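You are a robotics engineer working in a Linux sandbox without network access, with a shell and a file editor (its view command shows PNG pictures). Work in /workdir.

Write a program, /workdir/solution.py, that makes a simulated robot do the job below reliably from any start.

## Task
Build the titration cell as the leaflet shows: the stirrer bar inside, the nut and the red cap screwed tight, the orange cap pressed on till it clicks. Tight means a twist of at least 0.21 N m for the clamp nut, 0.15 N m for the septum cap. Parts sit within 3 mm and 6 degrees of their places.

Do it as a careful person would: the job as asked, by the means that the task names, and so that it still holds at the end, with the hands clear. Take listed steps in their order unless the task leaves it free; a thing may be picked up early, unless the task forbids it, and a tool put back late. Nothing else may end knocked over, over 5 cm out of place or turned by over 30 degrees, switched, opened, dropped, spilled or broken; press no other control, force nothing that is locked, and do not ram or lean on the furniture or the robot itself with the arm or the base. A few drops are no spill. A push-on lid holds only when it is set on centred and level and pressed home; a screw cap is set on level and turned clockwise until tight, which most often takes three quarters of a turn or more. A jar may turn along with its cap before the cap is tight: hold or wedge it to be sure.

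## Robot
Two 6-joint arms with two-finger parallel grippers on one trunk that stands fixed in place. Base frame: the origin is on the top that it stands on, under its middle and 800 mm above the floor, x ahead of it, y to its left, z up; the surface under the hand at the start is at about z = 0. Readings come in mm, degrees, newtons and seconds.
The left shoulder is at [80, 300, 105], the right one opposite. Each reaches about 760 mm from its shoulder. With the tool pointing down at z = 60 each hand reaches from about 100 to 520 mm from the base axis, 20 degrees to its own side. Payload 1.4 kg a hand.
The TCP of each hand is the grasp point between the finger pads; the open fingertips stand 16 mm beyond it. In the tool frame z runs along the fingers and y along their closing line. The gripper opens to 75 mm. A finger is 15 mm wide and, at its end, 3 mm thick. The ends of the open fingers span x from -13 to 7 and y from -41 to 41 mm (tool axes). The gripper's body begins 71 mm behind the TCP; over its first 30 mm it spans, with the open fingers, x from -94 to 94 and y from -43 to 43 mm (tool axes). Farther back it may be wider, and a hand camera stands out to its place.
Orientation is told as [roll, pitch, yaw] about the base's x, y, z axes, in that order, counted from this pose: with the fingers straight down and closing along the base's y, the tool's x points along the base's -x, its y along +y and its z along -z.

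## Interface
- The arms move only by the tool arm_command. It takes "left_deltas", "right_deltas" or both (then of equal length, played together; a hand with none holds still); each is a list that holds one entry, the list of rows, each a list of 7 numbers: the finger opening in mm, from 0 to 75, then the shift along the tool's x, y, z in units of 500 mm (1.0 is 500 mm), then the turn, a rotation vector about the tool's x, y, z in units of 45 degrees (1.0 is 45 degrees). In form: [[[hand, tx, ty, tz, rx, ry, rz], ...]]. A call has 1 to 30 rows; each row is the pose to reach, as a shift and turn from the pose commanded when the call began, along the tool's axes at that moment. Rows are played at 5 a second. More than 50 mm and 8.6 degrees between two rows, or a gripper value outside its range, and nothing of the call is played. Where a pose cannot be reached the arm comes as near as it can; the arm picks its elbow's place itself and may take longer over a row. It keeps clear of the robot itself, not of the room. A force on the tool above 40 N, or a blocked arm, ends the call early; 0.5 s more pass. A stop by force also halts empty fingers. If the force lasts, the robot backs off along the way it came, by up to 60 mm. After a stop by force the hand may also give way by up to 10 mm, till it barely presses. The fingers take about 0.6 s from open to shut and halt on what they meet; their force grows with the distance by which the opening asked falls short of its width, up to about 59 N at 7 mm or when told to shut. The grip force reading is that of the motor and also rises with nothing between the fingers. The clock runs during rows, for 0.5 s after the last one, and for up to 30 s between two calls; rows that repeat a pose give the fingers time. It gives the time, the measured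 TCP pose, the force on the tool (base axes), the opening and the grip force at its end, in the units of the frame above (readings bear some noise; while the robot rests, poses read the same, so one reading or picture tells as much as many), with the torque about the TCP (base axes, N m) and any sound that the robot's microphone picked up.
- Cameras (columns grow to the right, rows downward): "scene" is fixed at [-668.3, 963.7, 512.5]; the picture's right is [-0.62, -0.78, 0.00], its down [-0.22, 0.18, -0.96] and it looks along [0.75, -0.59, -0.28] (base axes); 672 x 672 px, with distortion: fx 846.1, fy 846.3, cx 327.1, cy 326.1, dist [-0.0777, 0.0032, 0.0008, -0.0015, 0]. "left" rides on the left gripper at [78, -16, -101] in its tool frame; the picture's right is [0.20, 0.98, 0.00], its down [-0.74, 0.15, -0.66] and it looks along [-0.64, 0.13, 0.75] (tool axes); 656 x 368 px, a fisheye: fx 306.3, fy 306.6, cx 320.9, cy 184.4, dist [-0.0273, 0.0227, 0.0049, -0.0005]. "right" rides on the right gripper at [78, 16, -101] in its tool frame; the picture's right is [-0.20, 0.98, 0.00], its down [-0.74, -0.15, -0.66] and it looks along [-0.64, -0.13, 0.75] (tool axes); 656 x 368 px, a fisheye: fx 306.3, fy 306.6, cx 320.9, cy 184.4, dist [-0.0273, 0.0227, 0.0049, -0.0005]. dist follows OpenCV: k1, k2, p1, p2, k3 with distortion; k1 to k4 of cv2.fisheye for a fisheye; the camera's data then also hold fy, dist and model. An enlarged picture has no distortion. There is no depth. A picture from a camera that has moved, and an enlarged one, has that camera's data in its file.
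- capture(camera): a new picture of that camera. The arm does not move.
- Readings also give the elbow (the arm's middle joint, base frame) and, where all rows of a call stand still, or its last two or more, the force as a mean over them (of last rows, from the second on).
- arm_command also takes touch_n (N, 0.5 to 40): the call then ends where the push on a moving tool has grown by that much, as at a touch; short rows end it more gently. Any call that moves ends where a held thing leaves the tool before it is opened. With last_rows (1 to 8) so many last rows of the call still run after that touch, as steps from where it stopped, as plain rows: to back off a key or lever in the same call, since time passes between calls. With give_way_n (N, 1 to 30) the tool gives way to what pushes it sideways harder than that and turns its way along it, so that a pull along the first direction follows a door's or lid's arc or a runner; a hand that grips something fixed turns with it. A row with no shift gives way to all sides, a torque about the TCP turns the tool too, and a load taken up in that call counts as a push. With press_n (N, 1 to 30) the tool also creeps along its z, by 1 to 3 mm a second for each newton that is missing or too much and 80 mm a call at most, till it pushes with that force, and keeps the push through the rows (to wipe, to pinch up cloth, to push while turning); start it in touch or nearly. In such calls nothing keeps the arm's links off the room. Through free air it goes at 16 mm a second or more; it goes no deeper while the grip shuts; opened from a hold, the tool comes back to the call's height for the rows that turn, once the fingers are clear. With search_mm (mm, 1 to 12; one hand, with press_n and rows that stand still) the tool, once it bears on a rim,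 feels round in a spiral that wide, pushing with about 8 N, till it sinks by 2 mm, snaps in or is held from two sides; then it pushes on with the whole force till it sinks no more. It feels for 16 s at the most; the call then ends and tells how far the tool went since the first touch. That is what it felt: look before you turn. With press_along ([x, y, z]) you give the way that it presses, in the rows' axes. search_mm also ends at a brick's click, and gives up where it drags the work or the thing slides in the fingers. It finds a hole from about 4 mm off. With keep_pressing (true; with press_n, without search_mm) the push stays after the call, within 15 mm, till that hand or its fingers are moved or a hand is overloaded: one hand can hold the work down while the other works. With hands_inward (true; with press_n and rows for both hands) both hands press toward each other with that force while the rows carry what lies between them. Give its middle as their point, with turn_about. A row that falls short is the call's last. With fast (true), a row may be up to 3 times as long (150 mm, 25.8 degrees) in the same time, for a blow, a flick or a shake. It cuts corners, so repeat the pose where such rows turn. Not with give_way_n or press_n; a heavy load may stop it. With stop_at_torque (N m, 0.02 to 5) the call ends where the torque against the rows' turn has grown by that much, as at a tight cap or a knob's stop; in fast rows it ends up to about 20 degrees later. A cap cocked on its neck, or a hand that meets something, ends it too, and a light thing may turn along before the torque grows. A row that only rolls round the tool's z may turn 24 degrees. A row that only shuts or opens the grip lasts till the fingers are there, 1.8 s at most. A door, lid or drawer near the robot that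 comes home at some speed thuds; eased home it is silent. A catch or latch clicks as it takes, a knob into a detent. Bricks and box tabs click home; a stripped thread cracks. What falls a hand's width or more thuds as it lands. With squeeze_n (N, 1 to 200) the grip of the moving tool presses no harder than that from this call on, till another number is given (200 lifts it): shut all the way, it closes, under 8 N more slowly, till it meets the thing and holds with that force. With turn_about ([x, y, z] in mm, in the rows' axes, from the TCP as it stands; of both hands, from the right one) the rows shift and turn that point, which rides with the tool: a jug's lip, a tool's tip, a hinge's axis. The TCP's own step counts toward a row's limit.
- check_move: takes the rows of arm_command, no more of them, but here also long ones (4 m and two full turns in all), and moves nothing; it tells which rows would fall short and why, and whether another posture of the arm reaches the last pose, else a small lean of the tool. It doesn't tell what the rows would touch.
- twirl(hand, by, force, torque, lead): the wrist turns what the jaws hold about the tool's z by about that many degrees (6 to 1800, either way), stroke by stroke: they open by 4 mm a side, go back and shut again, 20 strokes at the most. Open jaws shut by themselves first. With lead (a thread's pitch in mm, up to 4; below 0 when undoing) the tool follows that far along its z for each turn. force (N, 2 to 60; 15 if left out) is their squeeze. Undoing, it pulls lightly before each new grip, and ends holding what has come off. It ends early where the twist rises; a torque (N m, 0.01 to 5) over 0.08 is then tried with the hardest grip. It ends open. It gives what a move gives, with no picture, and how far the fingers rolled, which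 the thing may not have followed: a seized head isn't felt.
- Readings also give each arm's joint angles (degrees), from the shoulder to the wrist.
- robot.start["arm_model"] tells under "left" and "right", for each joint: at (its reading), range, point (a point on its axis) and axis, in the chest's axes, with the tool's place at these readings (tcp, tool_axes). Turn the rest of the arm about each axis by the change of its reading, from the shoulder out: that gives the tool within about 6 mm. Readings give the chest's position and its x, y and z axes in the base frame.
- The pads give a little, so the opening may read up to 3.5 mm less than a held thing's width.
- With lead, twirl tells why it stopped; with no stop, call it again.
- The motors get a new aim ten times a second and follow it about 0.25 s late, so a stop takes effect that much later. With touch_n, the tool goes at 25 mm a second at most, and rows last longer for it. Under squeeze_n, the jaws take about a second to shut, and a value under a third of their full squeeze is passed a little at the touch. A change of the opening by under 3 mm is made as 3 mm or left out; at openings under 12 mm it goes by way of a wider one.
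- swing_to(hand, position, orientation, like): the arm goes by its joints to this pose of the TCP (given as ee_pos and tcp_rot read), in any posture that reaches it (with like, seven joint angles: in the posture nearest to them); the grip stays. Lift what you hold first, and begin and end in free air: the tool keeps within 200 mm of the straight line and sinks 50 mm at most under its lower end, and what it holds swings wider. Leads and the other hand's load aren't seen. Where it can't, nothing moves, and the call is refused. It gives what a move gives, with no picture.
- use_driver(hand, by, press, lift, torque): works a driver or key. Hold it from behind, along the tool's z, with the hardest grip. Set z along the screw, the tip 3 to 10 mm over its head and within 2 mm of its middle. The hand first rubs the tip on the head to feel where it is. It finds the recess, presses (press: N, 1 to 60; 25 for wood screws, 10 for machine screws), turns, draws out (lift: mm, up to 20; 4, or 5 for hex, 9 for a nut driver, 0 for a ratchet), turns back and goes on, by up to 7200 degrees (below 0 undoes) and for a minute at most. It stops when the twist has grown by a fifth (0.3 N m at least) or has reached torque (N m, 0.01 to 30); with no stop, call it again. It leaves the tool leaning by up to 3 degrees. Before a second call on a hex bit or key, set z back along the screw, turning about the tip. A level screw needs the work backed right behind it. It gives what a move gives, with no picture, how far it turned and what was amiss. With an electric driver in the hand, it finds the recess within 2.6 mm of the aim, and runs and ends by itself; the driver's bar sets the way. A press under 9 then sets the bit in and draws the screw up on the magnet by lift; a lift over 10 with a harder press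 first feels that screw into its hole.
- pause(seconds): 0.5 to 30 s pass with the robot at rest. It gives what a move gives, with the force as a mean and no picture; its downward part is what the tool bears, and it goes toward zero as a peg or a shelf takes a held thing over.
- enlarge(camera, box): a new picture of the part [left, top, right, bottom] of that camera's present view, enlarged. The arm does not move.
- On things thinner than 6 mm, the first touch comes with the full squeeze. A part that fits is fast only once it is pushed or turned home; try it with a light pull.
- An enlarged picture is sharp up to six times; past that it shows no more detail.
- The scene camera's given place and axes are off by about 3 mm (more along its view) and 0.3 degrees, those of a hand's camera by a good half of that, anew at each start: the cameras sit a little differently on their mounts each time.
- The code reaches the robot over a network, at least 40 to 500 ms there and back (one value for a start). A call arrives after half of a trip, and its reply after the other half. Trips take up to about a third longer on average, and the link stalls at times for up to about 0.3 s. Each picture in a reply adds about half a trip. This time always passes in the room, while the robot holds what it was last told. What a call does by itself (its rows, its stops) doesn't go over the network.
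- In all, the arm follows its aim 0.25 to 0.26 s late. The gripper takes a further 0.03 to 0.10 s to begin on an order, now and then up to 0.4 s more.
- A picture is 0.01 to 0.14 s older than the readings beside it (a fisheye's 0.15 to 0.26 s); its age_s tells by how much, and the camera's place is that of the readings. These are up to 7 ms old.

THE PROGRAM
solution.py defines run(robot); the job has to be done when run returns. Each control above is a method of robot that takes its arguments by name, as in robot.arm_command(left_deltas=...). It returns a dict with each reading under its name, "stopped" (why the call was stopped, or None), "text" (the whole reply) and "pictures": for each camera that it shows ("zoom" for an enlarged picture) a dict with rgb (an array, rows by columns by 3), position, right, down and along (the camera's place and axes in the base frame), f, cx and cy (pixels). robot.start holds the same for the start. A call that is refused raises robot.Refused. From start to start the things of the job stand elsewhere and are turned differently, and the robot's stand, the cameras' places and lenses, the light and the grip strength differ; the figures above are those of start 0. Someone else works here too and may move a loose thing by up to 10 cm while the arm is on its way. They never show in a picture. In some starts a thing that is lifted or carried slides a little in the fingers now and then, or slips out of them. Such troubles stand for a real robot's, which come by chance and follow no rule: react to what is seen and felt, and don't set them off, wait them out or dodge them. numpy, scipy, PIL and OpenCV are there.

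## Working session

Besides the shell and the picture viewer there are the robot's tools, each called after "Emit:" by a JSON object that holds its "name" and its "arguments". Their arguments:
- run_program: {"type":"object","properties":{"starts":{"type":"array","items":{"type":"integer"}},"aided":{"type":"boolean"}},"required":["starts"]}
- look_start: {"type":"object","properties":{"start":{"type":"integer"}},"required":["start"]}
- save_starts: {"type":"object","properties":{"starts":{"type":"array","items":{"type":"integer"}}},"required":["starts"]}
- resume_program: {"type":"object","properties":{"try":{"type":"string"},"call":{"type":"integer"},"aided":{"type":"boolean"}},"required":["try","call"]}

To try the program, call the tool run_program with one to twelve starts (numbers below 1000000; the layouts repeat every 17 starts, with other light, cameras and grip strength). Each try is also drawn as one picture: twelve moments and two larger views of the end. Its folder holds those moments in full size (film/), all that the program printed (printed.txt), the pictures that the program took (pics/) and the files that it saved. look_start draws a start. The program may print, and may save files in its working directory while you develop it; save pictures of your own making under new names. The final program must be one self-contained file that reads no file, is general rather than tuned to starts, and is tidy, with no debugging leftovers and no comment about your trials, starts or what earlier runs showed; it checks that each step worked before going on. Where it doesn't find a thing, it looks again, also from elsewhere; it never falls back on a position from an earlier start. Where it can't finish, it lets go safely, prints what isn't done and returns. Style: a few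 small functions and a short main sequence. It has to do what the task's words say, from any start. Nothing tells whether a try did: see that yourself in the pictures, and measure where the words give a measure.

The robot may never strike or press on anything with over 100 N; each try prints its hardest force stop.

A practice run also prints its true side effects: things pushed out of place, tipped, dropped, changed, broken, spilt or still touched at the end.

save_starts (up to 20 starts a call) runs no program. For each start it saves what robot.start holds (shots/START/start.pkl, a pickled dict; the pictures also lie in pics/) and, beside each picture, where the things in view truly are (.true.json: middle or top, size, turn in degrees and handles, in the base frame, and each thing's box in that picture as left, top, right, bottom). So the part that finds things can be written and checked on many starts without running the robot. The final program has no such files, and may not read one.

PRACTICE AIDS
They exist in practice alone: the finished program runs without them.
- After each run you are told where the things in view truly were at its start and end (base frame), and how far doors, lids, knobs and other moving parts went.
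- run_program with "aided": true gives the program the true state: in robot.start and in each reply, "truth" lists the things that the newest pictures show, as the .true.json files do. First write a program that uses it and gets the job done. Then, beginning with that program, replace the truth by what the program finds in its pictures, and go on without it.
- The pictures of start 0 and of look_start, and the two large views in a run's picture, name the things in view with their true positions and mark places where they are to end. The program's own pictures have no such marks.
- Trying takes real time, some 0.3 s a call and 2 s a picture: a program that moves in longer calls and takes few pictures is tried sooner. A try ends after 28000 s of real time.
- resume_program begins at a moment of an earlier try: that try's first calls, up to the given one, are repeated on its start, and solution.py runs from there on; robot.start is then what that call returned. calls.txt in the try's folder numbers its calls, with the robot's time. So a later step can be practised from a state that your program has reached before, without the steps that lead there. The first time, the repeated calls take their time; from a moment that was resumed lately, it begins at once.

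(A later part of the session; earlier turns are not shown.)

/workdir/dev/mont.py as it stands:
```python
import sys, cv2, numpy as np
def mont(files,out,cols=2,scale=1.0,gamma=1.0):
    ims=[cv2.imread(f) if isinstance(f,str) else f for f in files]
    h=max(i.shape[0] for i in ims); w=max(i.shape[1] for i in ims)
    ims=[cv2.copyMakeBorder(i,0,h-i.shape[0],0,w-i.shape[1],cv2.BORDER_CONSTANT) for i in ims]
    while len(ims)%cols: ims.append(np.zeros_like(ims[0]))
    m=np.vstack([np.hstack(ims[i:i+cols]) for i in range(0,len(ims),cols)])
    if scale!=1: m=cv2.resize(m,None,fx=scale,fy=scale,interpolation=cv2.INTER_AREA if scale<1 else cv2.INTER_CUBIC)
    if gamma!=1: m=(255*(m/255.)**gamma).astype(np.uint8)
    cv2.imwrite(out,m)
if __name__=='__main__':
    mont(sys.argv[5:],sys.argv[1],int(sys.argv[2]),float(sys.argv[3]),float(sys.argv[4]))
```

Emit:
{"name": "run_program", "arguments": {"starts": [102,103,104,105,106,107,109,110,111,112,113,116], "aided": true}}

```text
start 102: the program ran to its end; ended at 65 s after 28 calls; force stops 0; side effects: none; picture: runs/013_start102/film.png
truly, at the start (base frame, mm): titration stand middle [320.0, 26.0, 67.0], turned 175.0 degrees; cell lid middle [239.0, 266.0, 24.0], turned 118.0 degrees; stirrer bar middle [191.0, 136.0, 15.0], turned -168.0 degrees; septum middle [388.0, -332.0, 8.0], turned -74.0 degrees; yellow stopper middle [517.0, -110.0, 16.0], turned -107.0 degrees; blue indicator electrode middle [352.0, -202.0, 65.0], turned -87.0 degrees; green generator electrode middle [468.0, 102.0, 49.0], turned -169.0 degrees; drying tube middle [355.0, -258.0, 69.0], turned -87.0 degrees; clamp nut middle [182.0, 448.0, 9.0], turned 175.0 degrees; septum cap middle [315.0, 411.0,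 11.0], turned 129.0 degrees; drying tube cap middle [196.0, -39.0, 8.0], turned -54.0 degrees; electrode holder middle [352.0, -202.0, 25.0], turned -87.0 degrees; leaflet middle [565.0, 360.0, 133.0], turned -86.0 degrees; stopper holder middle [260.0, -190.0, 11.0], turned -90.0 degrees
truly, at the end (base frame, mm): titration stand middle [320.0, 26.0, 67.0], turned 175.0 degrees; cell lid middle [239.0, 266.0, 24.0], turned 118.0 degrees; stirrer bar middle [191.0, 136.0, 15.0], turned -168.0 degrees; septum middle [388.0, -332.0, 8.0], turned -74.0 degrees; yellow stopper middle [517.0, -110.0, 16.0], turned -107.0 degrees; blue indicator electrode middle [352.0, -202.0, 65.0], turned -87.0 degrees; green generator electrode middle [468.0, 102.0, 49.0], turned -169.0 degrees; drying tube middle [355.0, -258.0, 69.0], turned -87.0 degrees; clamp nut middle [182.0, 448.0, 9.0], turned 175.0 degrees; septum cap middle [315.0, 411.0, 11.0], turned 129.0 degrees; drying tube cap middle [196.0, -39.0, 8.0], turned -54.0 degrees; stopper holder middle [260.0, -190.0, 11.0], turned -90.0 degrees; electrode holder middle [352.0, -202.0, 25.0], turned -87.0 degrees; leaflet middle [565.0, 360.0, 133.0], turned -86.0 degrees

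start 103: the program ran to its end; ended at 63 s after 28 calls; force stops 0; side effects: none; picture: runs/013_start103/film.png
truly, at the start (base frame, mm): titration stand middle [173.0, -11.0, 67.0], turned 117.0 degrees; cell lid middle [331.0, 177.0, 24.0], turned -115.0 degrees; stirrer bar middle [301.0, -155.0, 15.0], turned -35.0 degrees; septum middle [438.0, -400.0, 8.0], turned -64.0 degrees; yellow stopper middle [545.0, -362.0, 16.0], turned -105.0 degrees; blue indicator electrode middle [391.0, -239.0, 65.0], turned -75.0 degrees; green generator electrode middle [519.0, -276.0, 49.0], turned 161.0 degrees; drying tube middle [406.0, -293.0, 69.0], turned -75.0 degrees; clamp nut middle [449.0, 243.0, 9.0], turned -92.0 degrees; septum cap middle [280.0, 390.0, 11.0], turned 50.0 degrees; drying tube cap middle [291.0, 294.0, 8.0], turned -4.0 degrees; electrode holder middle [391.0, -239.0, 25.0], turned -75.0 degrees; stopper holder middle [260.0, -290.0, 11.0], turned -90.0 degrees; leaflet middle [583.0, 218.0, 133.0], turned -90.0 degrees
truly, at the end (base frame, mm): titration stand middle [173.0, -11.0, 67.0], turned 117.0 degrees; cell lid middle [331.0, 177.0, 24.0], turned -115.0 degrees; septum middle [438.0, -400.0, 8.0], turned -64.0 degrees; yellow stopper middle [545.0, -362.0, 16.0], turned -105.0 degrees; blue indicator electrode middle [391.0, -239.0, 65.0], turned -75.0 degrees; green generator electrode middle [519.0, -276.0, 49.0], turned 161.0 degrees; drying tube middle [406.0, -293.0, 69.0], turned -75.0 degrees; clamp nut middle [449.0, 243.0, 9.0], turned -92.0 degrees; septum cap middle [280.0, 390.0, 11.0], turned 50.0 degrees; drying tube cap middle [291.0, 294.0, 8.0], turned -4.0 degrees; stopper holder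 middle [260.0, -290.0, 11.0], turned -90.0 degrees; electrode holder middle [391.0, -239.0, 25.0], turned -75.0 degrees; leaflet middle [583.0, 218.0, 133.0], turned -90.0 degrees

start 104: the program ran to its end; ended at 72 s after 28 calls; force stops 0; side effects: none; picture: runs/013_start104/film.png
truly, at the start (base frame, mm): titration stand middle [340.0, 150.0, 67.0], turned -90.0 degrees; cell lid middle [287.0, 553.0, 24.0], turned -121.0 degrees; stirrer bar middle [447.0, 149.0, 15.0], turned -32.0 degrees; septum middle [434.0, -2.0, 8.0], turned 132.0 degrees; yellow stopper middle [453.0, -150.0, 16.0], turned -166.0 degrees; blue indicator electrode middle [381.0, -110.0, 65.0], turned -91.0 degrees; green generator electrode middle [129.0, -179.0, 49.0], turned -71.0 degrees; drying tube middle [380.0, -166.0, 69.0], turned -91.0 degrees; clamp nut middle [222.0, 217.0, 9.0], turned -77.0 degrees; septum cap middle [263.0, 299.0, 11.0], turned -78.0 degrees; drying tube cap middle [375.0, 41.0, 8.0], turned -56.0 degrees; electrode holder middle [381.0, -110.0, 25.0], turned -91.0 degrees; leaflet middle [563.0, 464.0, 133.0], turned -85.0 degrees; stopper holder middle [260.0, -90.0, 11.0], turned -90.0 degrees
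truly, at the end (base frame, mm): titration stand middle [340.0, 150.0, 67.0], turned -90.0 degrees; cell lid middle [287.0, 553.0, 24.0], turned -121.0 degrees; septum middle [434.0, -2.0, 8.0], turned 132.0 degrees; yellow stopper middle [453.0, -150.0, 16.0], turned -166.0 degrees; blue indicator electrode middle [381.0, -110.0, 65.0], turned -91.0 degrees; green generator electrode middle [129.0, -179.0, 49.0], turned -71.0 degrees; drying tube middle [380.0, -166.0, 69.0], turned -91.0 degrees; clamp nut middle [222.0, 217.0, 9.0], turned -77.0 degrees; septum cap middle [263.0, 299.0, 11.0], turned -78.0 degrees; drying tube cap middle [375.0, 41.0, 8.0], turned -56.0 degrees; leaflet middle [563.0, 464.0, 133.0], turned -85.0 degrees; stopper holder middle [260.0, -90.0, 11.0], turned -90.0 degrees; electrode holder middle [381.0, -110.0, 25.0], turned -91.0 degrees

start 105: the program ran to its end; ended at 63 s after 28 calls; force stops 0; side effects: none; picture: runs/013_start105/film.png
truly, at the start (base frame, mm): titration stand middle [413.0, -133.0, 67.0], turned 46.0 degrees; cell lid middle [164.0, -134.0, 24.0], turned 110.0 degrees; stirrer bar middle [174.0, -418.0, 15.0], turned -109.0 degrees; septum middle [170.0, -309.0, 8.0], turned 16.0 degrees; yellow stopper middle [262.0, -258.0, 16.0], turned 120.0 degrees; blue indicator electrode middle [355.0, -371.0, 65.0], turned -105.0 degrees; green generator electrode middle [362.0, 50.0, 49.0], turned 25.0 degrees; drying tube middle [340.0, -425.0, 69.0], turned -105.0 degrees; clamp nut middle [-1.0, 147.0, 9.0], turned -30.0 degrees; septum cap middle [296.0, 45.0, 11.0], turned -119.0 degrees; drying tube cap middle [265.0, 229.0, 8.0], turned 47.0 degrees; leaflet middle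 [516.0, 239.0, 133.0], turned -88.0 degrees; electrode holder middle [355.0, -371.0, 25.0], turned -105.0 degrees; stopper holder middle [210.0, -340.0, 11.0], turned -90.0 degrees
truly, at the end (base frame, mm): titration stand middle [413.0, -133.0, 67.0], turned 46.0 degrees; cell lid middle [164.0, -134.0, 24.0], turned 110.0 degrees; stirrer bar middle [174.0, -418.0, 15.0], turned -109.0 degrees; septum middle [170.0, -309.0, 8.0], turned 16.0 degrees; blue indicator electrode middle [355.0, -371.0, 65.0], turned -105.0 degrees; green generator electrode middle [362.0, 50.0, 49.0], turned 25.0 degrees; drying tube middle [340.0, -425.0, 69.0], turned -105.0 degrees; clamp nut middle [-1.0, 147.0, 9.0], turned -30.0 degrees; septum cap middle [296.0, 45.0, 11.0], turned -119.0 degrees; drying tube cap middle [265.0, 229.0, 8.0], turned 47.0 degrees; stopper holder middle [210.0, -340.0, 11.0], turned -90.0 degrees; electrode holder middle [355.0, -371.0, 25.0], turned -105.0 degrees; leaflet middle [516.0, 239.0, 133.0], turned -88.0 degrees

start 106: the program ran to its end; ended at 63 s after 28 calls; force stops 0; side effects: none; picture: runs/013_start106/film.png
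truly, at the start (base frame, mm): titration stand middle [304.0, 15.0, 67.0], turned 10.0 degrees; cell lid middle [376.0, 271.0, 24.0], turned -25.0 degrees; septum middle [301.0, -192.0, 8.0], turned 99.0 degrees; yellow stopper middle [188.0, -255.0, 9.0], turned 95.0 degrees; blue indicator electrode middle [367.0, -204.0, 65.0], turned -83.0 degrees; green generator electrode middle [507.0, -133.0, 49.0], turned 115.0 degrees; drying tube middle [374.0, -260.0, 69.0], turned -83.0 degrees; clamp nut middle [183.0, 175.0, 9.0], turned -96.0 degrees; septum cap middle [299.0, 152.0, 11.0], turned -164.0 degrees; drying tube cap middle [128.0, -45.0, 8.0], turned 93.0 degrees; electrode holder middle [367.0, -204.0, 25.0], turned -83.0 degrees; leaflet middle [578.0, 368.0, 133.0], turned -91.0 degrees; stopper holder middle [250.0, -188.0, 11.0], turned -82.0 degrees
truly, at the end (base frame, mm): titration stand middle [304.0, 15.0, 67.0], turned 10.0 degrees; cell lid middle [376.0, 271.0, 24.0], turned -25.0 degrees; stirrer bar middle [194.0, -146.0, 15.0], turned -71.0 degrees; septum middle [301.0, -192.0, 8.0], turned 99.0 degrees; blue indicator electrode middle [367.0, -204.0, 65.0], turned -83.0 degrees; green generator electrode middle [507.0, -133.0, 49.0], turned 115.0 degrees; drying tube middle [374.0, -260.0, 69.0], turned -83.0 degrees; clamp nut middle [183.0, 175.0, 9.0], turned -96.0 degrees; septum cap middle [299.0, 152.0, 11.0], turned -164.0 degrees; drying tube cap middle [128.0, -45.0, 8.0], turned 93.0 degrees; stopper holder middle [250.0, -188.0, 11.0], turned -82.0 degrees; electrode holder middle [367.0, -204.0, 25.0], turned -83.0 degrees; leaflet middle [578.0, 368.0, 133.0], turned -91.0 degrees

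start 107: the program ran to its end; ended at 62 s after 28 calls; force stops 0; side effects: none; picture: runs/013_start107/film.png
truly, at the start (base frame, mm): titration stand middle [316.0, -57.0, 67.0], turned -81.0 degrees; cell lid middle [263.0, 214.0, 24.0], turned 179.0 degrees; stirrer bar middle [110.0, -176.0, 15.0], turned 9.0 degrees; septum middle [160.0, -476.0, 8.0], turned -97.0 degrees; yellow stopper middle [129.0, -137.0, 16.0], turned 117.0 degrees; blue indicator electrode middle [394.0, -324.0, 65.0], turned -45.0 degrees; green generator electrode middle [214.0, -213.0, 49.0], turned -78.0 degrees; drying tube middle [424.0, -372.0, 69.0], turned -57.0 degrees; clamp nut middle [63.0, -120.0, 9.0], turned 79.0 degrees; septum cap middle [260.0, 59.0, 11.0], turned 35.0 degrees; drying tube cap middle [152.0, 205.0, 8.0], turned -19.0 degrees; electrode holder middle [395.0, -324.0, 25.0], turned -57.0 degrees; stopper holder middle [210.0, -340.0, 11.0], turned -90.0 degrees; leaflet middle [532.0, 97.0, 133.0], turned -90.0 degrees
truly, at the end (base frame, mm): titration stand middle [316.0, -57.0, 67.0], turned -81.0 degrees; cell lid middle [263.0, 214.0, 24.0], turned 179.0 degrees; stirrer bar middle [110.0, -176.0, 15.0], turned 9.0 degrees; septum middle [160.0, -476.0, 8.0], turned -97.0 degrees; yellow stopper middle [129.0, -137.0, 16.0], turned 117.0 degrees; blue indicator electrode middle [394.0, -324.0, 65.0], turned -45.0 degrees; green generator electrode middle [214.0, -213.0, 49.0], turned -78.0 degrees; drying tube middle [424.0, -372.0, 69.0], turned -57.0 degrees; clamp nut middle [63.0, -120.0, 9.0], turned 79.0 degrees; septum cap middle [260.0, 59.0, 11.0], turned 35.0 degrees; drying tube cap middle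 [152.0, 205.0, 8.0], turned -19.0 degrees; stopper holder middle [210.0, -340.0, 11.0], turned -90.0 degrees; electrode holder middle [395.0, -324.0, 25.0], turned -57.0 degrees

start 109: the program ran to its end; ended at 61 s after 28 calls; force stops 0; side effects: none; picture: runs/013_start109/film.png
truly, at the start (base frame, mm): titration stand middle [346.0, 80.0, 67.0], turned -86.0 degrees; cell lid middle [356.0, 272.0, 24.0], turned -92.0 degrees; stirrer bar middle [228.0, 56.0, 15.0], turned 67.0 degrees; septum middle [309.0, -330.0, 8.0], turned -23.0 degrees; yellow stopper middle [134.0, -157.0, 16.0], turned 24.0 degrees; blue indicator electrode middle [489.0, -64.0, 65.0], turned -89.0 degrees; green generator electrode middle [232.0, -37.0, 49.0], turned -76.0 degrees; drying tube middle [490.0, -120.0, 69.0], turned -89.0 degrees; clamp nut middle [242.0, 242.0, 9.0], turned -34.0 degrees; septum cap middle [419.0, 368.0, 11.0], turned 90.0 degrees; drying tube cap middle [323.0, 434.0, 8.0], turned 144.0 degrees; leaflet middle [572.0, 343.0, 133.0], turned -90.0 degrees; stopper holder middle [260.0, -190.0, 11.0], turned -90.0 degrees; electrode holder middle [489.0, -64.0, 25.0], turned -89.0 degrees
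truly, at the end (base frame, mm): titration stand middle [346.0, 80.0, 67.0], turned -86.0 degrees; cell lid middle [356.0, 272.0, 24.0], turned -92.0 degrees; stirrer bar middle [228.0, 56.0, 15.0], turned 67.0 degrees; septum middle [309.0, -330.0, 8.0], turned -23.0 degrees; yellow stopper middle [134.0, -157.0, 16.0], turned 24.0 degrees; blue indicator electrode middle [489.0, -64.0, 65.0], turned -89.0 degrees; green generator electrode middle [232.0, -37.0, 49.0], turned -76.0 degrees; drying tube middle [490.0, -120.0, 69.0], turned -89.0 degrees; clamp nut middle [242.0, 242.0, 9.0], turned -34.0 degrees; septum cap middle [419.0, 368.0, 11.0], turned 90.0 degrees; drying tube cap middle [323.0, 434.0, 8.0], turned 144.0 degrees; stopper holder middle [260.0, -190.0, 11.0], turned -90.0 degrees; leaflet middle [572.0, 343.0, 133.0], turned -90.0 degrees

start 110: the program ran to its end; ended at 66 s after 28 calls; force stops 0; side effects: none; picture: runs/013_start110/film.png
truly, at the start (base frame, mm): titration stand middle [366.0, -28.0, 67.0], turned 168.0 degrees; cell lid middle [197.0, 175.0, 24.0], turned 87.0 degrees; stirrer bar middle [434.0, -293.0, 15.0], turned -32.0 degrees; septum middle [182.0, -355.0, 8.0], turned -148.0 degrees; blue indicator electrode middle [345.0, -240.0, 65.0], turned -96.0 degrees; green generator electrode middle [141.0, -197.0, 49.0], turned 101.0 degrees; drying tube middle [339.0, -295.0, 69.0], turned -96.0 degrees; clamp nut middle [392.0, 331.0, 9.0], turned -4.0 degrees; septum cap middle [321.0, 367.0, 11.0], turned 38.0 degrees; drying tube cap middle [217.0, -40.0, 8.0], turned -100.0 degrees; electrode holder middle [345.0, -240.0, 25.0], turned -96.0 degrees; leaflet middle [570.0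, 264.0, 133.0], turned -92.0 degrees; stopper holder middle [260.0, -290.0, 11.0], turned -90.0 degrees
truly, at the end (base frame, mm): titration stand middle [366.0, -28.0, 67.0], turned 168.0 degrees; cell lid middle [197.0, 175.0, 24.0], turned 87.0 degrees; stirrer bar middle [434.0, -293.0, 15.0], turned -32.0 degrees; septum middle [182.0, -355.0, 8.0], turned -148.0 degrees; blue indicator electrode middle [345.0, -240.0, 65.0], turned -96.0 degrees; drying tube middle [339.0, -295.0, 69.0], turned -96.0 degrees; clamp nut middle [392.0, 331.0, 9.0], turned -4.0 degrees; septum cap middle [321.0, 367.0, 11.0], turned 38.0 degrees; drying tube cap middle [217.0, -40.0, 8.0], turned -100.0 degrees; stopper holder middle [260.0, -290.0, 11.0], turned -90.0 degrees; electrode holder middle [345.0, -240.0, 25.0], turned -96.0 degrees; leaflet middle [570.0, 264.0, 133.0], turned -92.0 degrees

start 111: the program ran to its end; ended at 63 s after 28 calls; force stops 0; side effects: none; picture: runs/013_start111/film.png
truly, at the start (base frame, mm): titration stand middle [340.0, -150.0, 67.0], turned -90.0 degrees; cell lid middle [113.0, -129.0, 24.0], turned -155.0 degrees; stirrer bar middle [343.0, -246.0, 15.0], turned 35.0 degrees; septum middle [297.0, -313.0, 8.0], turned -13.0 degrees; yellow stopper middle [377.0, -460.0, 16.0], turned 8.0 degrees; blue indicator electrode middle [474.0, -285.0, 65.0], turned -99.0 degrees; green generator electrode middle [467.0, -153.0, 49.0], turned -96.0 degrees; drying tube middle [465.0, -341.0, 69.0], turned -99.0 degrees; clamp nut middle [568.0, -96.0, 9.0], turned -27.0 degrees; septum cap middle [329.0, 254.0, 11.0], turned -113.0 degrees; drying tube cap middle [197.0, -341.0, 8.0], turned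 -161.0 degrees; electrode holder middle [473.0, -285.0, 25.0], turned -99.0 degrees; stopper holder middle [260.0, -390.0, 11.0], turned -90.0 degrees; leaflet middle [582.0, 167.0, 133.0], turned -89.0 degrees
truly, at the end (base frame, mm): titration stand middle [340.0, -150.0, 67.0], turned -90.0 degrees; cell lid middle [113.0, -129.0, 24.0], turned -155.0 degrees; septum middle [297.0, -313.0, 8.0], turned -13.0 degrees; yellow stopper middle [377.0, -460.0, 16.0], turned 8.0 degrees; blue indicator electrode middle [474.0, -285.0, 65.0], turned -99.0 degrees; green generator electrode middle [467.0, -153.0, 49.0], turned -96.0 degrees; drying tube middle [465.0, -341.0, 69.0], turned -99.0 degrees; clamp nut middle [568.0, -96.0, 9.0], turned -27.0 degrees; septum cap middle [329.0, 254.0, 11.0], turned -113.0 degrees; drying tube cap middle [197.0, -341.0, 8.0], turned -161.0 degrees; stopper holder middle [260.0, -390.0, 11.0], turned -90.0 degrees; electrode holder middle [473.0, -285.0, 25.0], turned -99.0 degrees

start 112: the program ran to its end; ended at 66 s after 28 calls; force stops 0; side effects: none; picture: runs/013_start112/film.png
truly, at the start (base frame, mm): titration stand middle [373.0, -35.0, 67.0], turned -29.0 degrees; cell lid middle [241.0, 205.0, 24.0], turned -33.0 degrees; stirrer bar middle [102.0, 103.0, 15.0], turned -40.0 degrees; septum middle [149.0, -310.0, 8.0], turned -60.0 degrees; yellow stopper middle [193.0, -70.0, 16.0], turned 118.0 degrees; blue indicator electrode middle [318.0, -258.0, 65.0], turned -104.0 degrees; green generator electrode middle [142.0, 71.0, 49.0], turned 34.0 degrees; drying tube middle [304.0, -312.0, 69.0], turned -104.0 degrees; clamp nut middle [232.0, 34.0, 9.0], turned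 162.0 degrees; septum cap middle [276.0, 374.0, 11.0], turned 14.0 degrees; drying tube cap middle [234.0, 90.0, 8.0], turned -132.0 degrees; electrode holder middle [318.0, -258.0, 25.0], turned -104.0 degrees; leaflet middle [533.0, 329.0, 133.0], turned -90.0 degrees; stopper holder middle [210.0, -240.0, 11.0], turned -90.0 degrees
truly, at the end (base frame, mm): titration stand middle [373.0, -35.0, 67.0], turned -29.0 degrees; cell lid middle [241.0, 205.0, 24.0], turned -33.0 degrees; stirrer bar middle [102.0, 103.0, 15.0], turned -40.0 degrees; septum middle [149.0, -310.0, 8.0], turned -60.0 degrees; yellow stopper middle [193.0, -70.0, 16.0], turned 118.0 degrees; blue indicator electrode middle [318.0, -258.0, 65.0], turned -104.0 degrees; green generator electrode middle [142.0, 71.0, 49.0], turned 34.0 degrees; drying tube middle [304.0, -312.0, 69.0], turned -104.0 degrees; clamp nut middle [232.0, 34.0, 9.0], turned 162.0 degrees; septum cap middle [276.0, 374.0, 11.0], turned 14.0 degrees; drying tube cap middle [234.0, 90.0, 8.0], turned -132.0 degrees; electrode holder middle [318.0, -258.0, 25.0], turned -104.0 degrees; stopper holder middle [210.0, -240.0, 11.0], turned -90.0 degrees; leaflet middle [533.0, 329.0, 133.0], turned -90.0 degrees

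start 113: the program ran to its end; ended at 66 s after 28 calls; force stops 0; side effects: none; picture: runs/013_start113/film.png
truly, at the start (base frame, mm): titration stand middle [194.0, -93.0, 67.0], turned -78.0 degrees; cell lid middle [135.0, 100.0, 24.0], turned 6.0 degrees; stirrer bar middle [357.0, -451.0, 15.0], turned 150.0 degrees; septum middle [299.0, -494.0, 8.0], turned 65.0 degrees; yellow stopper middle [352.0, -90.0, 16.0], turned 129.0 degrees; blue indicator electrode middle [406.0, -329.0, 65.0], turned -84.0 degrees; green generator electrode middle [333.0, 9.0, 49.0], turned -91.0 degrees; drying tube middle [412.0, -384.0, 69.0], turned -84.0 degrees; clamp nut middle [284.0, 76.0, 9.0], turned -75.0 degrees; septum cap middle [398.0, -144.0, 11.0], turned -2.0 degrees; drying tube cap middle [345.0, -171.0, 8.0], turned 96.0 degrees; leaflet middle [508.0, 224.0, 133.0], turned -88.0 degrees; stopper holder middle [210.0, -340.0, 11.0], turned -90.0 degrees; electrode holder middle [406.0, -329.0, 25.0], turned -84.0 degrees
truly, at the end (base frame, mm): titration stand middle [194.0, -93.0, 67.0], turned -78.0 degrees; cell lid middle [135.0, 100.0, 24.0], turned 6.0 degrees; stirrer bar middle [357.0, -451.0, 15.0], turned 150.0 degrees; septum middle [299.0, -494.0, 8.0], turned 65.0 degrees; blue indicator electrode middle [406.0, -329.0, 65.0], turned -84.0 degrees; green generator electrode middle [333.0, 9.0, 49.0], turned -91.0 degrees; drying tube middle [412.0, -384.0, 69.0], turned -84.0 degrees; drying tube cap middle [345.0, -171.0, 8.0], turned 96.0 degrees; stopper holder middle [210.0, -340.0, 11.0], turned -90.0 degrees; electrode holder middle [406.0, -329.0, 25.0], turned -84.0 degrees; leaflet middle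 [508.0, 224.0, 133.0], turned -88.0 degrees

start 116: the program ran to its end; ended at 63 s after 28 calls; force stops 0; side effects: none; picture: runs/013_start116/film.png
truly, at the start (base frame, mm): titration stand middle [437.0, 98.0, 67.0], turned 87.0 degrees; cell lid middle [220.0, 379.0, 24.0], turned 22.0 degrees; stirrer bar middle [307.0, -114.0, 15.0], turned 164.0 degrees; septum middle [460.0, -73.0, 8.0], turned 22.0 degrees; yellow stopper middle [378.0, -190.0, 16.0], turned 9.0 degrees; blue indicator electrode middle [386.0, -74.0, 65.0], turned -102.0 degrees; green generator electrode middle [326.0, -207.0, 49.0], turned -21.0 degrees; drying tube middle [374.0, -129.0, 69.0], turned -102.0 degrees; clamp nut middle [367.0, 435.0, 9.0], turned 111.0 degrees; septum cap middle [370.0, 232.0, 11.0], turned -39.0 degrees; drying tube cap middle [285.0, 94.0, 8.0], turned -75.0 degrees; leaflet middle [542.0, 485.0, 133.0], turned -95.0 degrees; electrode holder middle [386.0, -74.0, 25.0], turned -102.0 degrees; stopper holder middle [260.0, -90.0, 11.0], turned -90.0 degrees
truly, at the end (base frame, mm): titration stand middle [437.0, 98.0, 67.0], turned 87.0 degrees; cell lid middle [220.0, 379.0, 24.0], turned 22.0 degrees; green generator electrode middle [326.0, -207.0, 49.0], turned -21.0 degrees; clamp nut middle [367.0, 435.0, 9.0], turned 111.0 degrees; septum cap middle [370.0, 232.0, 11.0], turned -39.0 degrees; drying tube cap middle [285.0, 94.0, 8.0], turned -75.0 degrees; leaflet middle [542.0, 485.0, 133.0], turned -95.0 degrees
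```

```bash
cd /workdir; ls runs | tr '\n' ' '; cat runs/*start1[01]?/log.txt | head; python3 dev/mont.py /tmp/m.png 3 0.9 0.8 runs/*_start102/dbg/0{01,02,03,04,05,06,07,08,09,10,11,12}.png
```

```text
002_start0 003_start0 004_start12 004_start6 005_start12 005_start29 006_start6 007_start6 008_start6 009_start6 010_start6 011_start6 012_start6 013_start102 013_start103 013_start104 013_start105 013_start106 013_start107 013_start109 013_start110 013_start111 013_start112 013_start113 013_start116    ! 1 ['head pan, tilt: [22.8, 64.3]']
   ! 2 ['head pan, tilt: [22.8, 64.3]']
   ! 3 ['head pan, tilt: [22.8, 64.3]']
   ! 4 ['head pan, tilt: [22.8, 64.3]']
   ! 5 ['head pan, tilt: [22.8, 64.3]']
   ! 7 ['head pan, tilt: [22.8, 64.3]']
   ! 9 ['head pan, tilt: [22.8, 64.3]']
   ! 11 ['head pan, tilt: [22.8, 64.3]']
   ! 13 ['head pan, tilt: [22.8, 64.3]']
   ! 15 ['head pan, tilt: [22.8, 64.3]']
```

View /tmp/m.png

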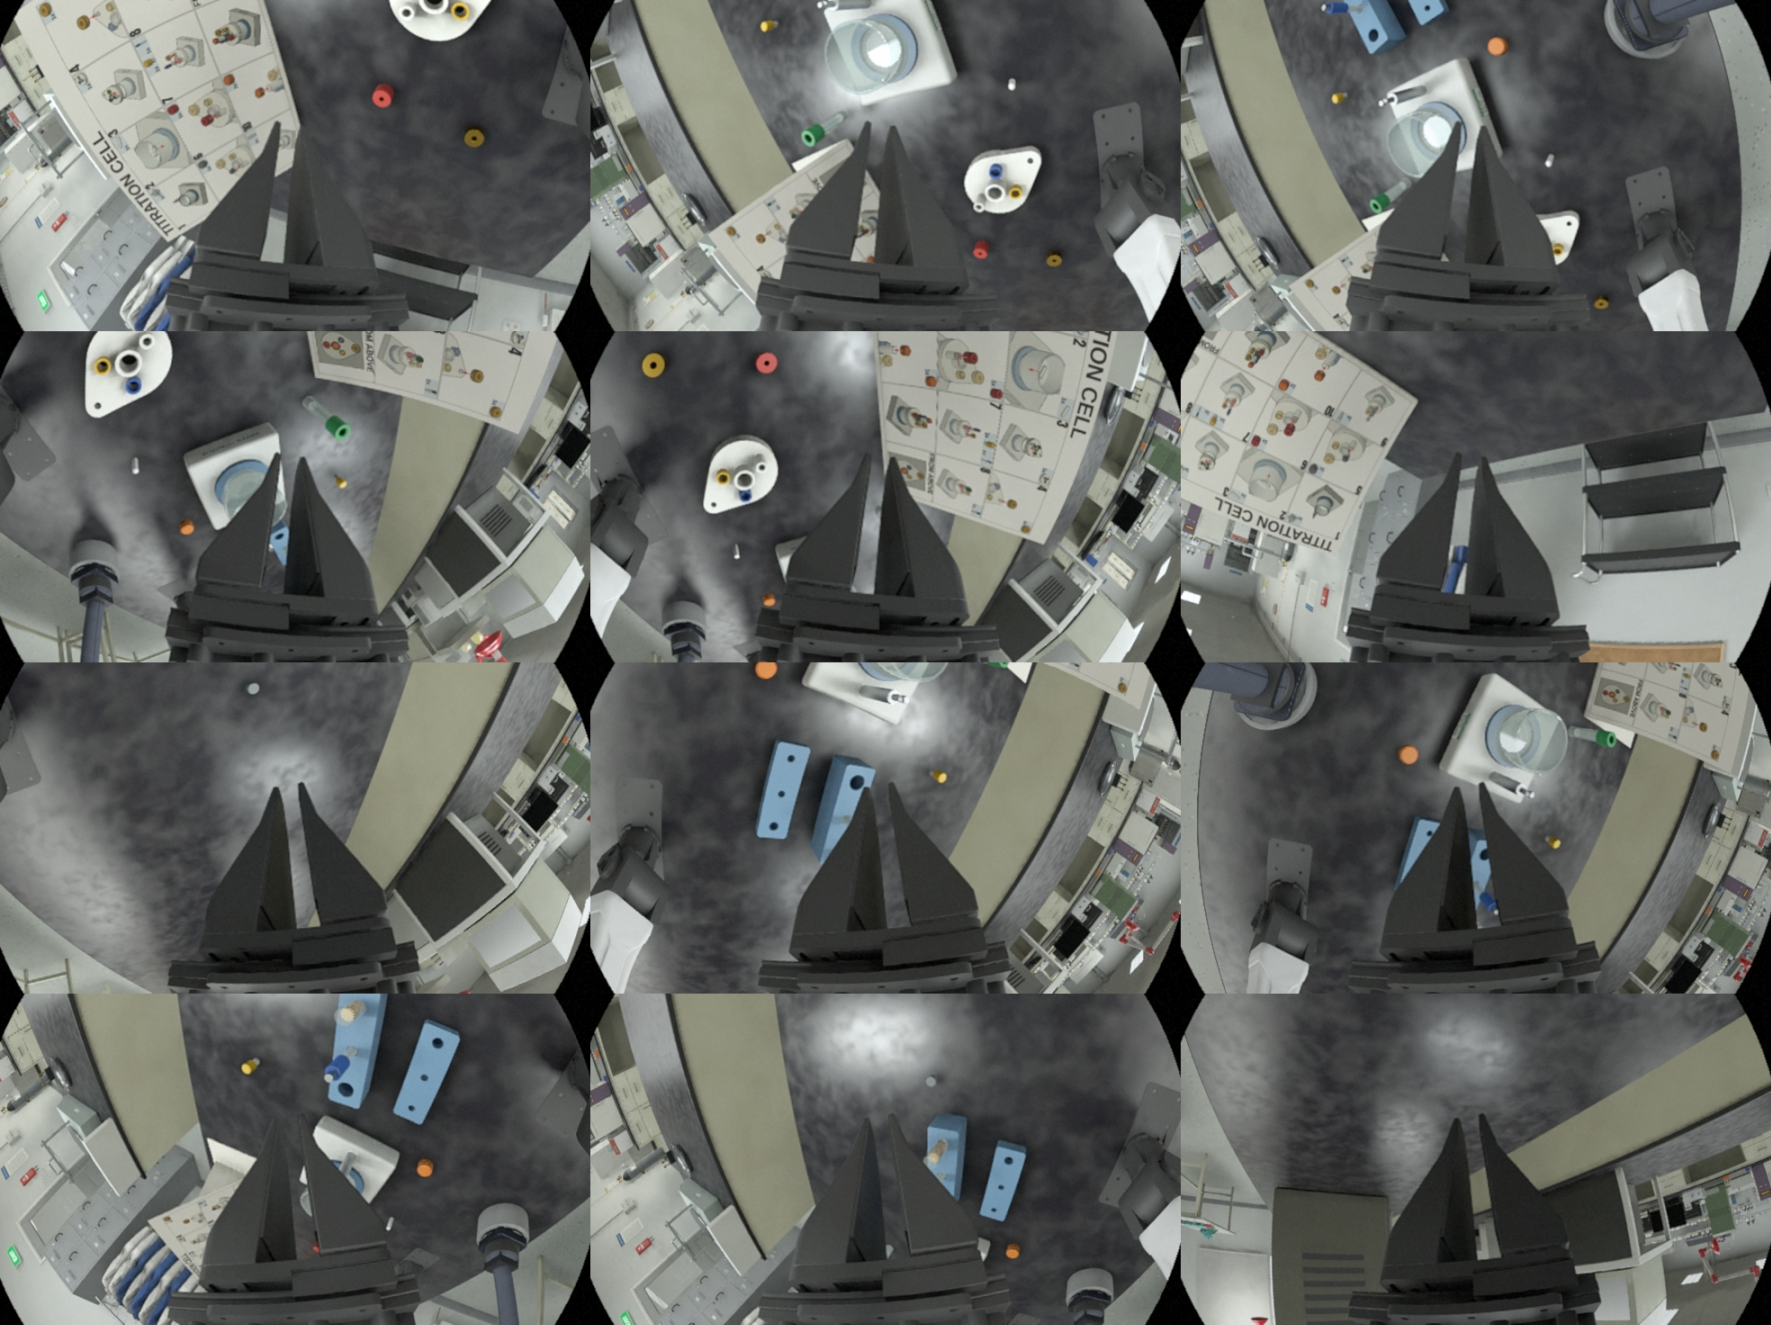

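```bash
cd /workdir; ls; ls src dev; wc -l src/*.py dev/*.py
```

```text
dev
pics
runs
shots
solution.py
src
start0
dev:
base.py
devtools.py
ex.py
fake.py
lay.py
lib.py
m2.py
main1.py
main2.py
main3.py
main4.py
main5.py
main6.py
main7.py
main8.py
meas.py
mk.sh
mont.py
t1.py
t10.py
t11.py
t12.py
t13.py
t14.py
t15.py
t16.py
t17.py
t18.py
t19.py
t2.py
t3.py
t4.py
t5.py
t6.py
t7.py
t8.py
t9.py

src:
10_geometry.py
20_solids.py
30_parts.py
40_vision.py
50_kinematics.py
55_world.py
60_planning.py
70_rig.py
80_skills.py
   92 src/10_geometry.py
  116 src/20_solids.py
   98 src/30_parts.py
  137 src/40_vision.py
   82 src/50_kinematics.py
  157 src/55_world.py
  222 src/60_planning.py
   92 src/70_rig.py
  133 src/80_skills.py
   46 dev/base.py
   63 dev/devtools.py
   30 dev/ex.py
   21 dev/fake.py
   12 dev/lay.py
   46 dev/lib.py
   11 dev/m2.py
   22 dev/main1.py
   13 dev/main2.py
   34 dev/main3.py
   26 dev/main4.py
   16 dev/main5.py
   10 dev/main6.py
   24 dev/main7.py
    7 dev/main8.py
   23 dev/meas.py
   12 dev/mont.py
   10 dev/t1.py
   10 dev/t10.py
   23 dev/t11.py
   20 dev/t12.py
    7 dev/t13.py
   16 dev/t14.py
   17 dev/t15.py
    4 dev/t16.py
   10 dev/t17.py
    7 dev/t18.py
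   22 dev/t19.py
   14 dev/t2.py
    8 dev/t3.py
   20 dev/t4.py
   12 dev/t5.py
   24 dev/t6.py
    4 dev/t7.py
   16 dev/t8.py
   13 dev/t9.py
 1802 total
```

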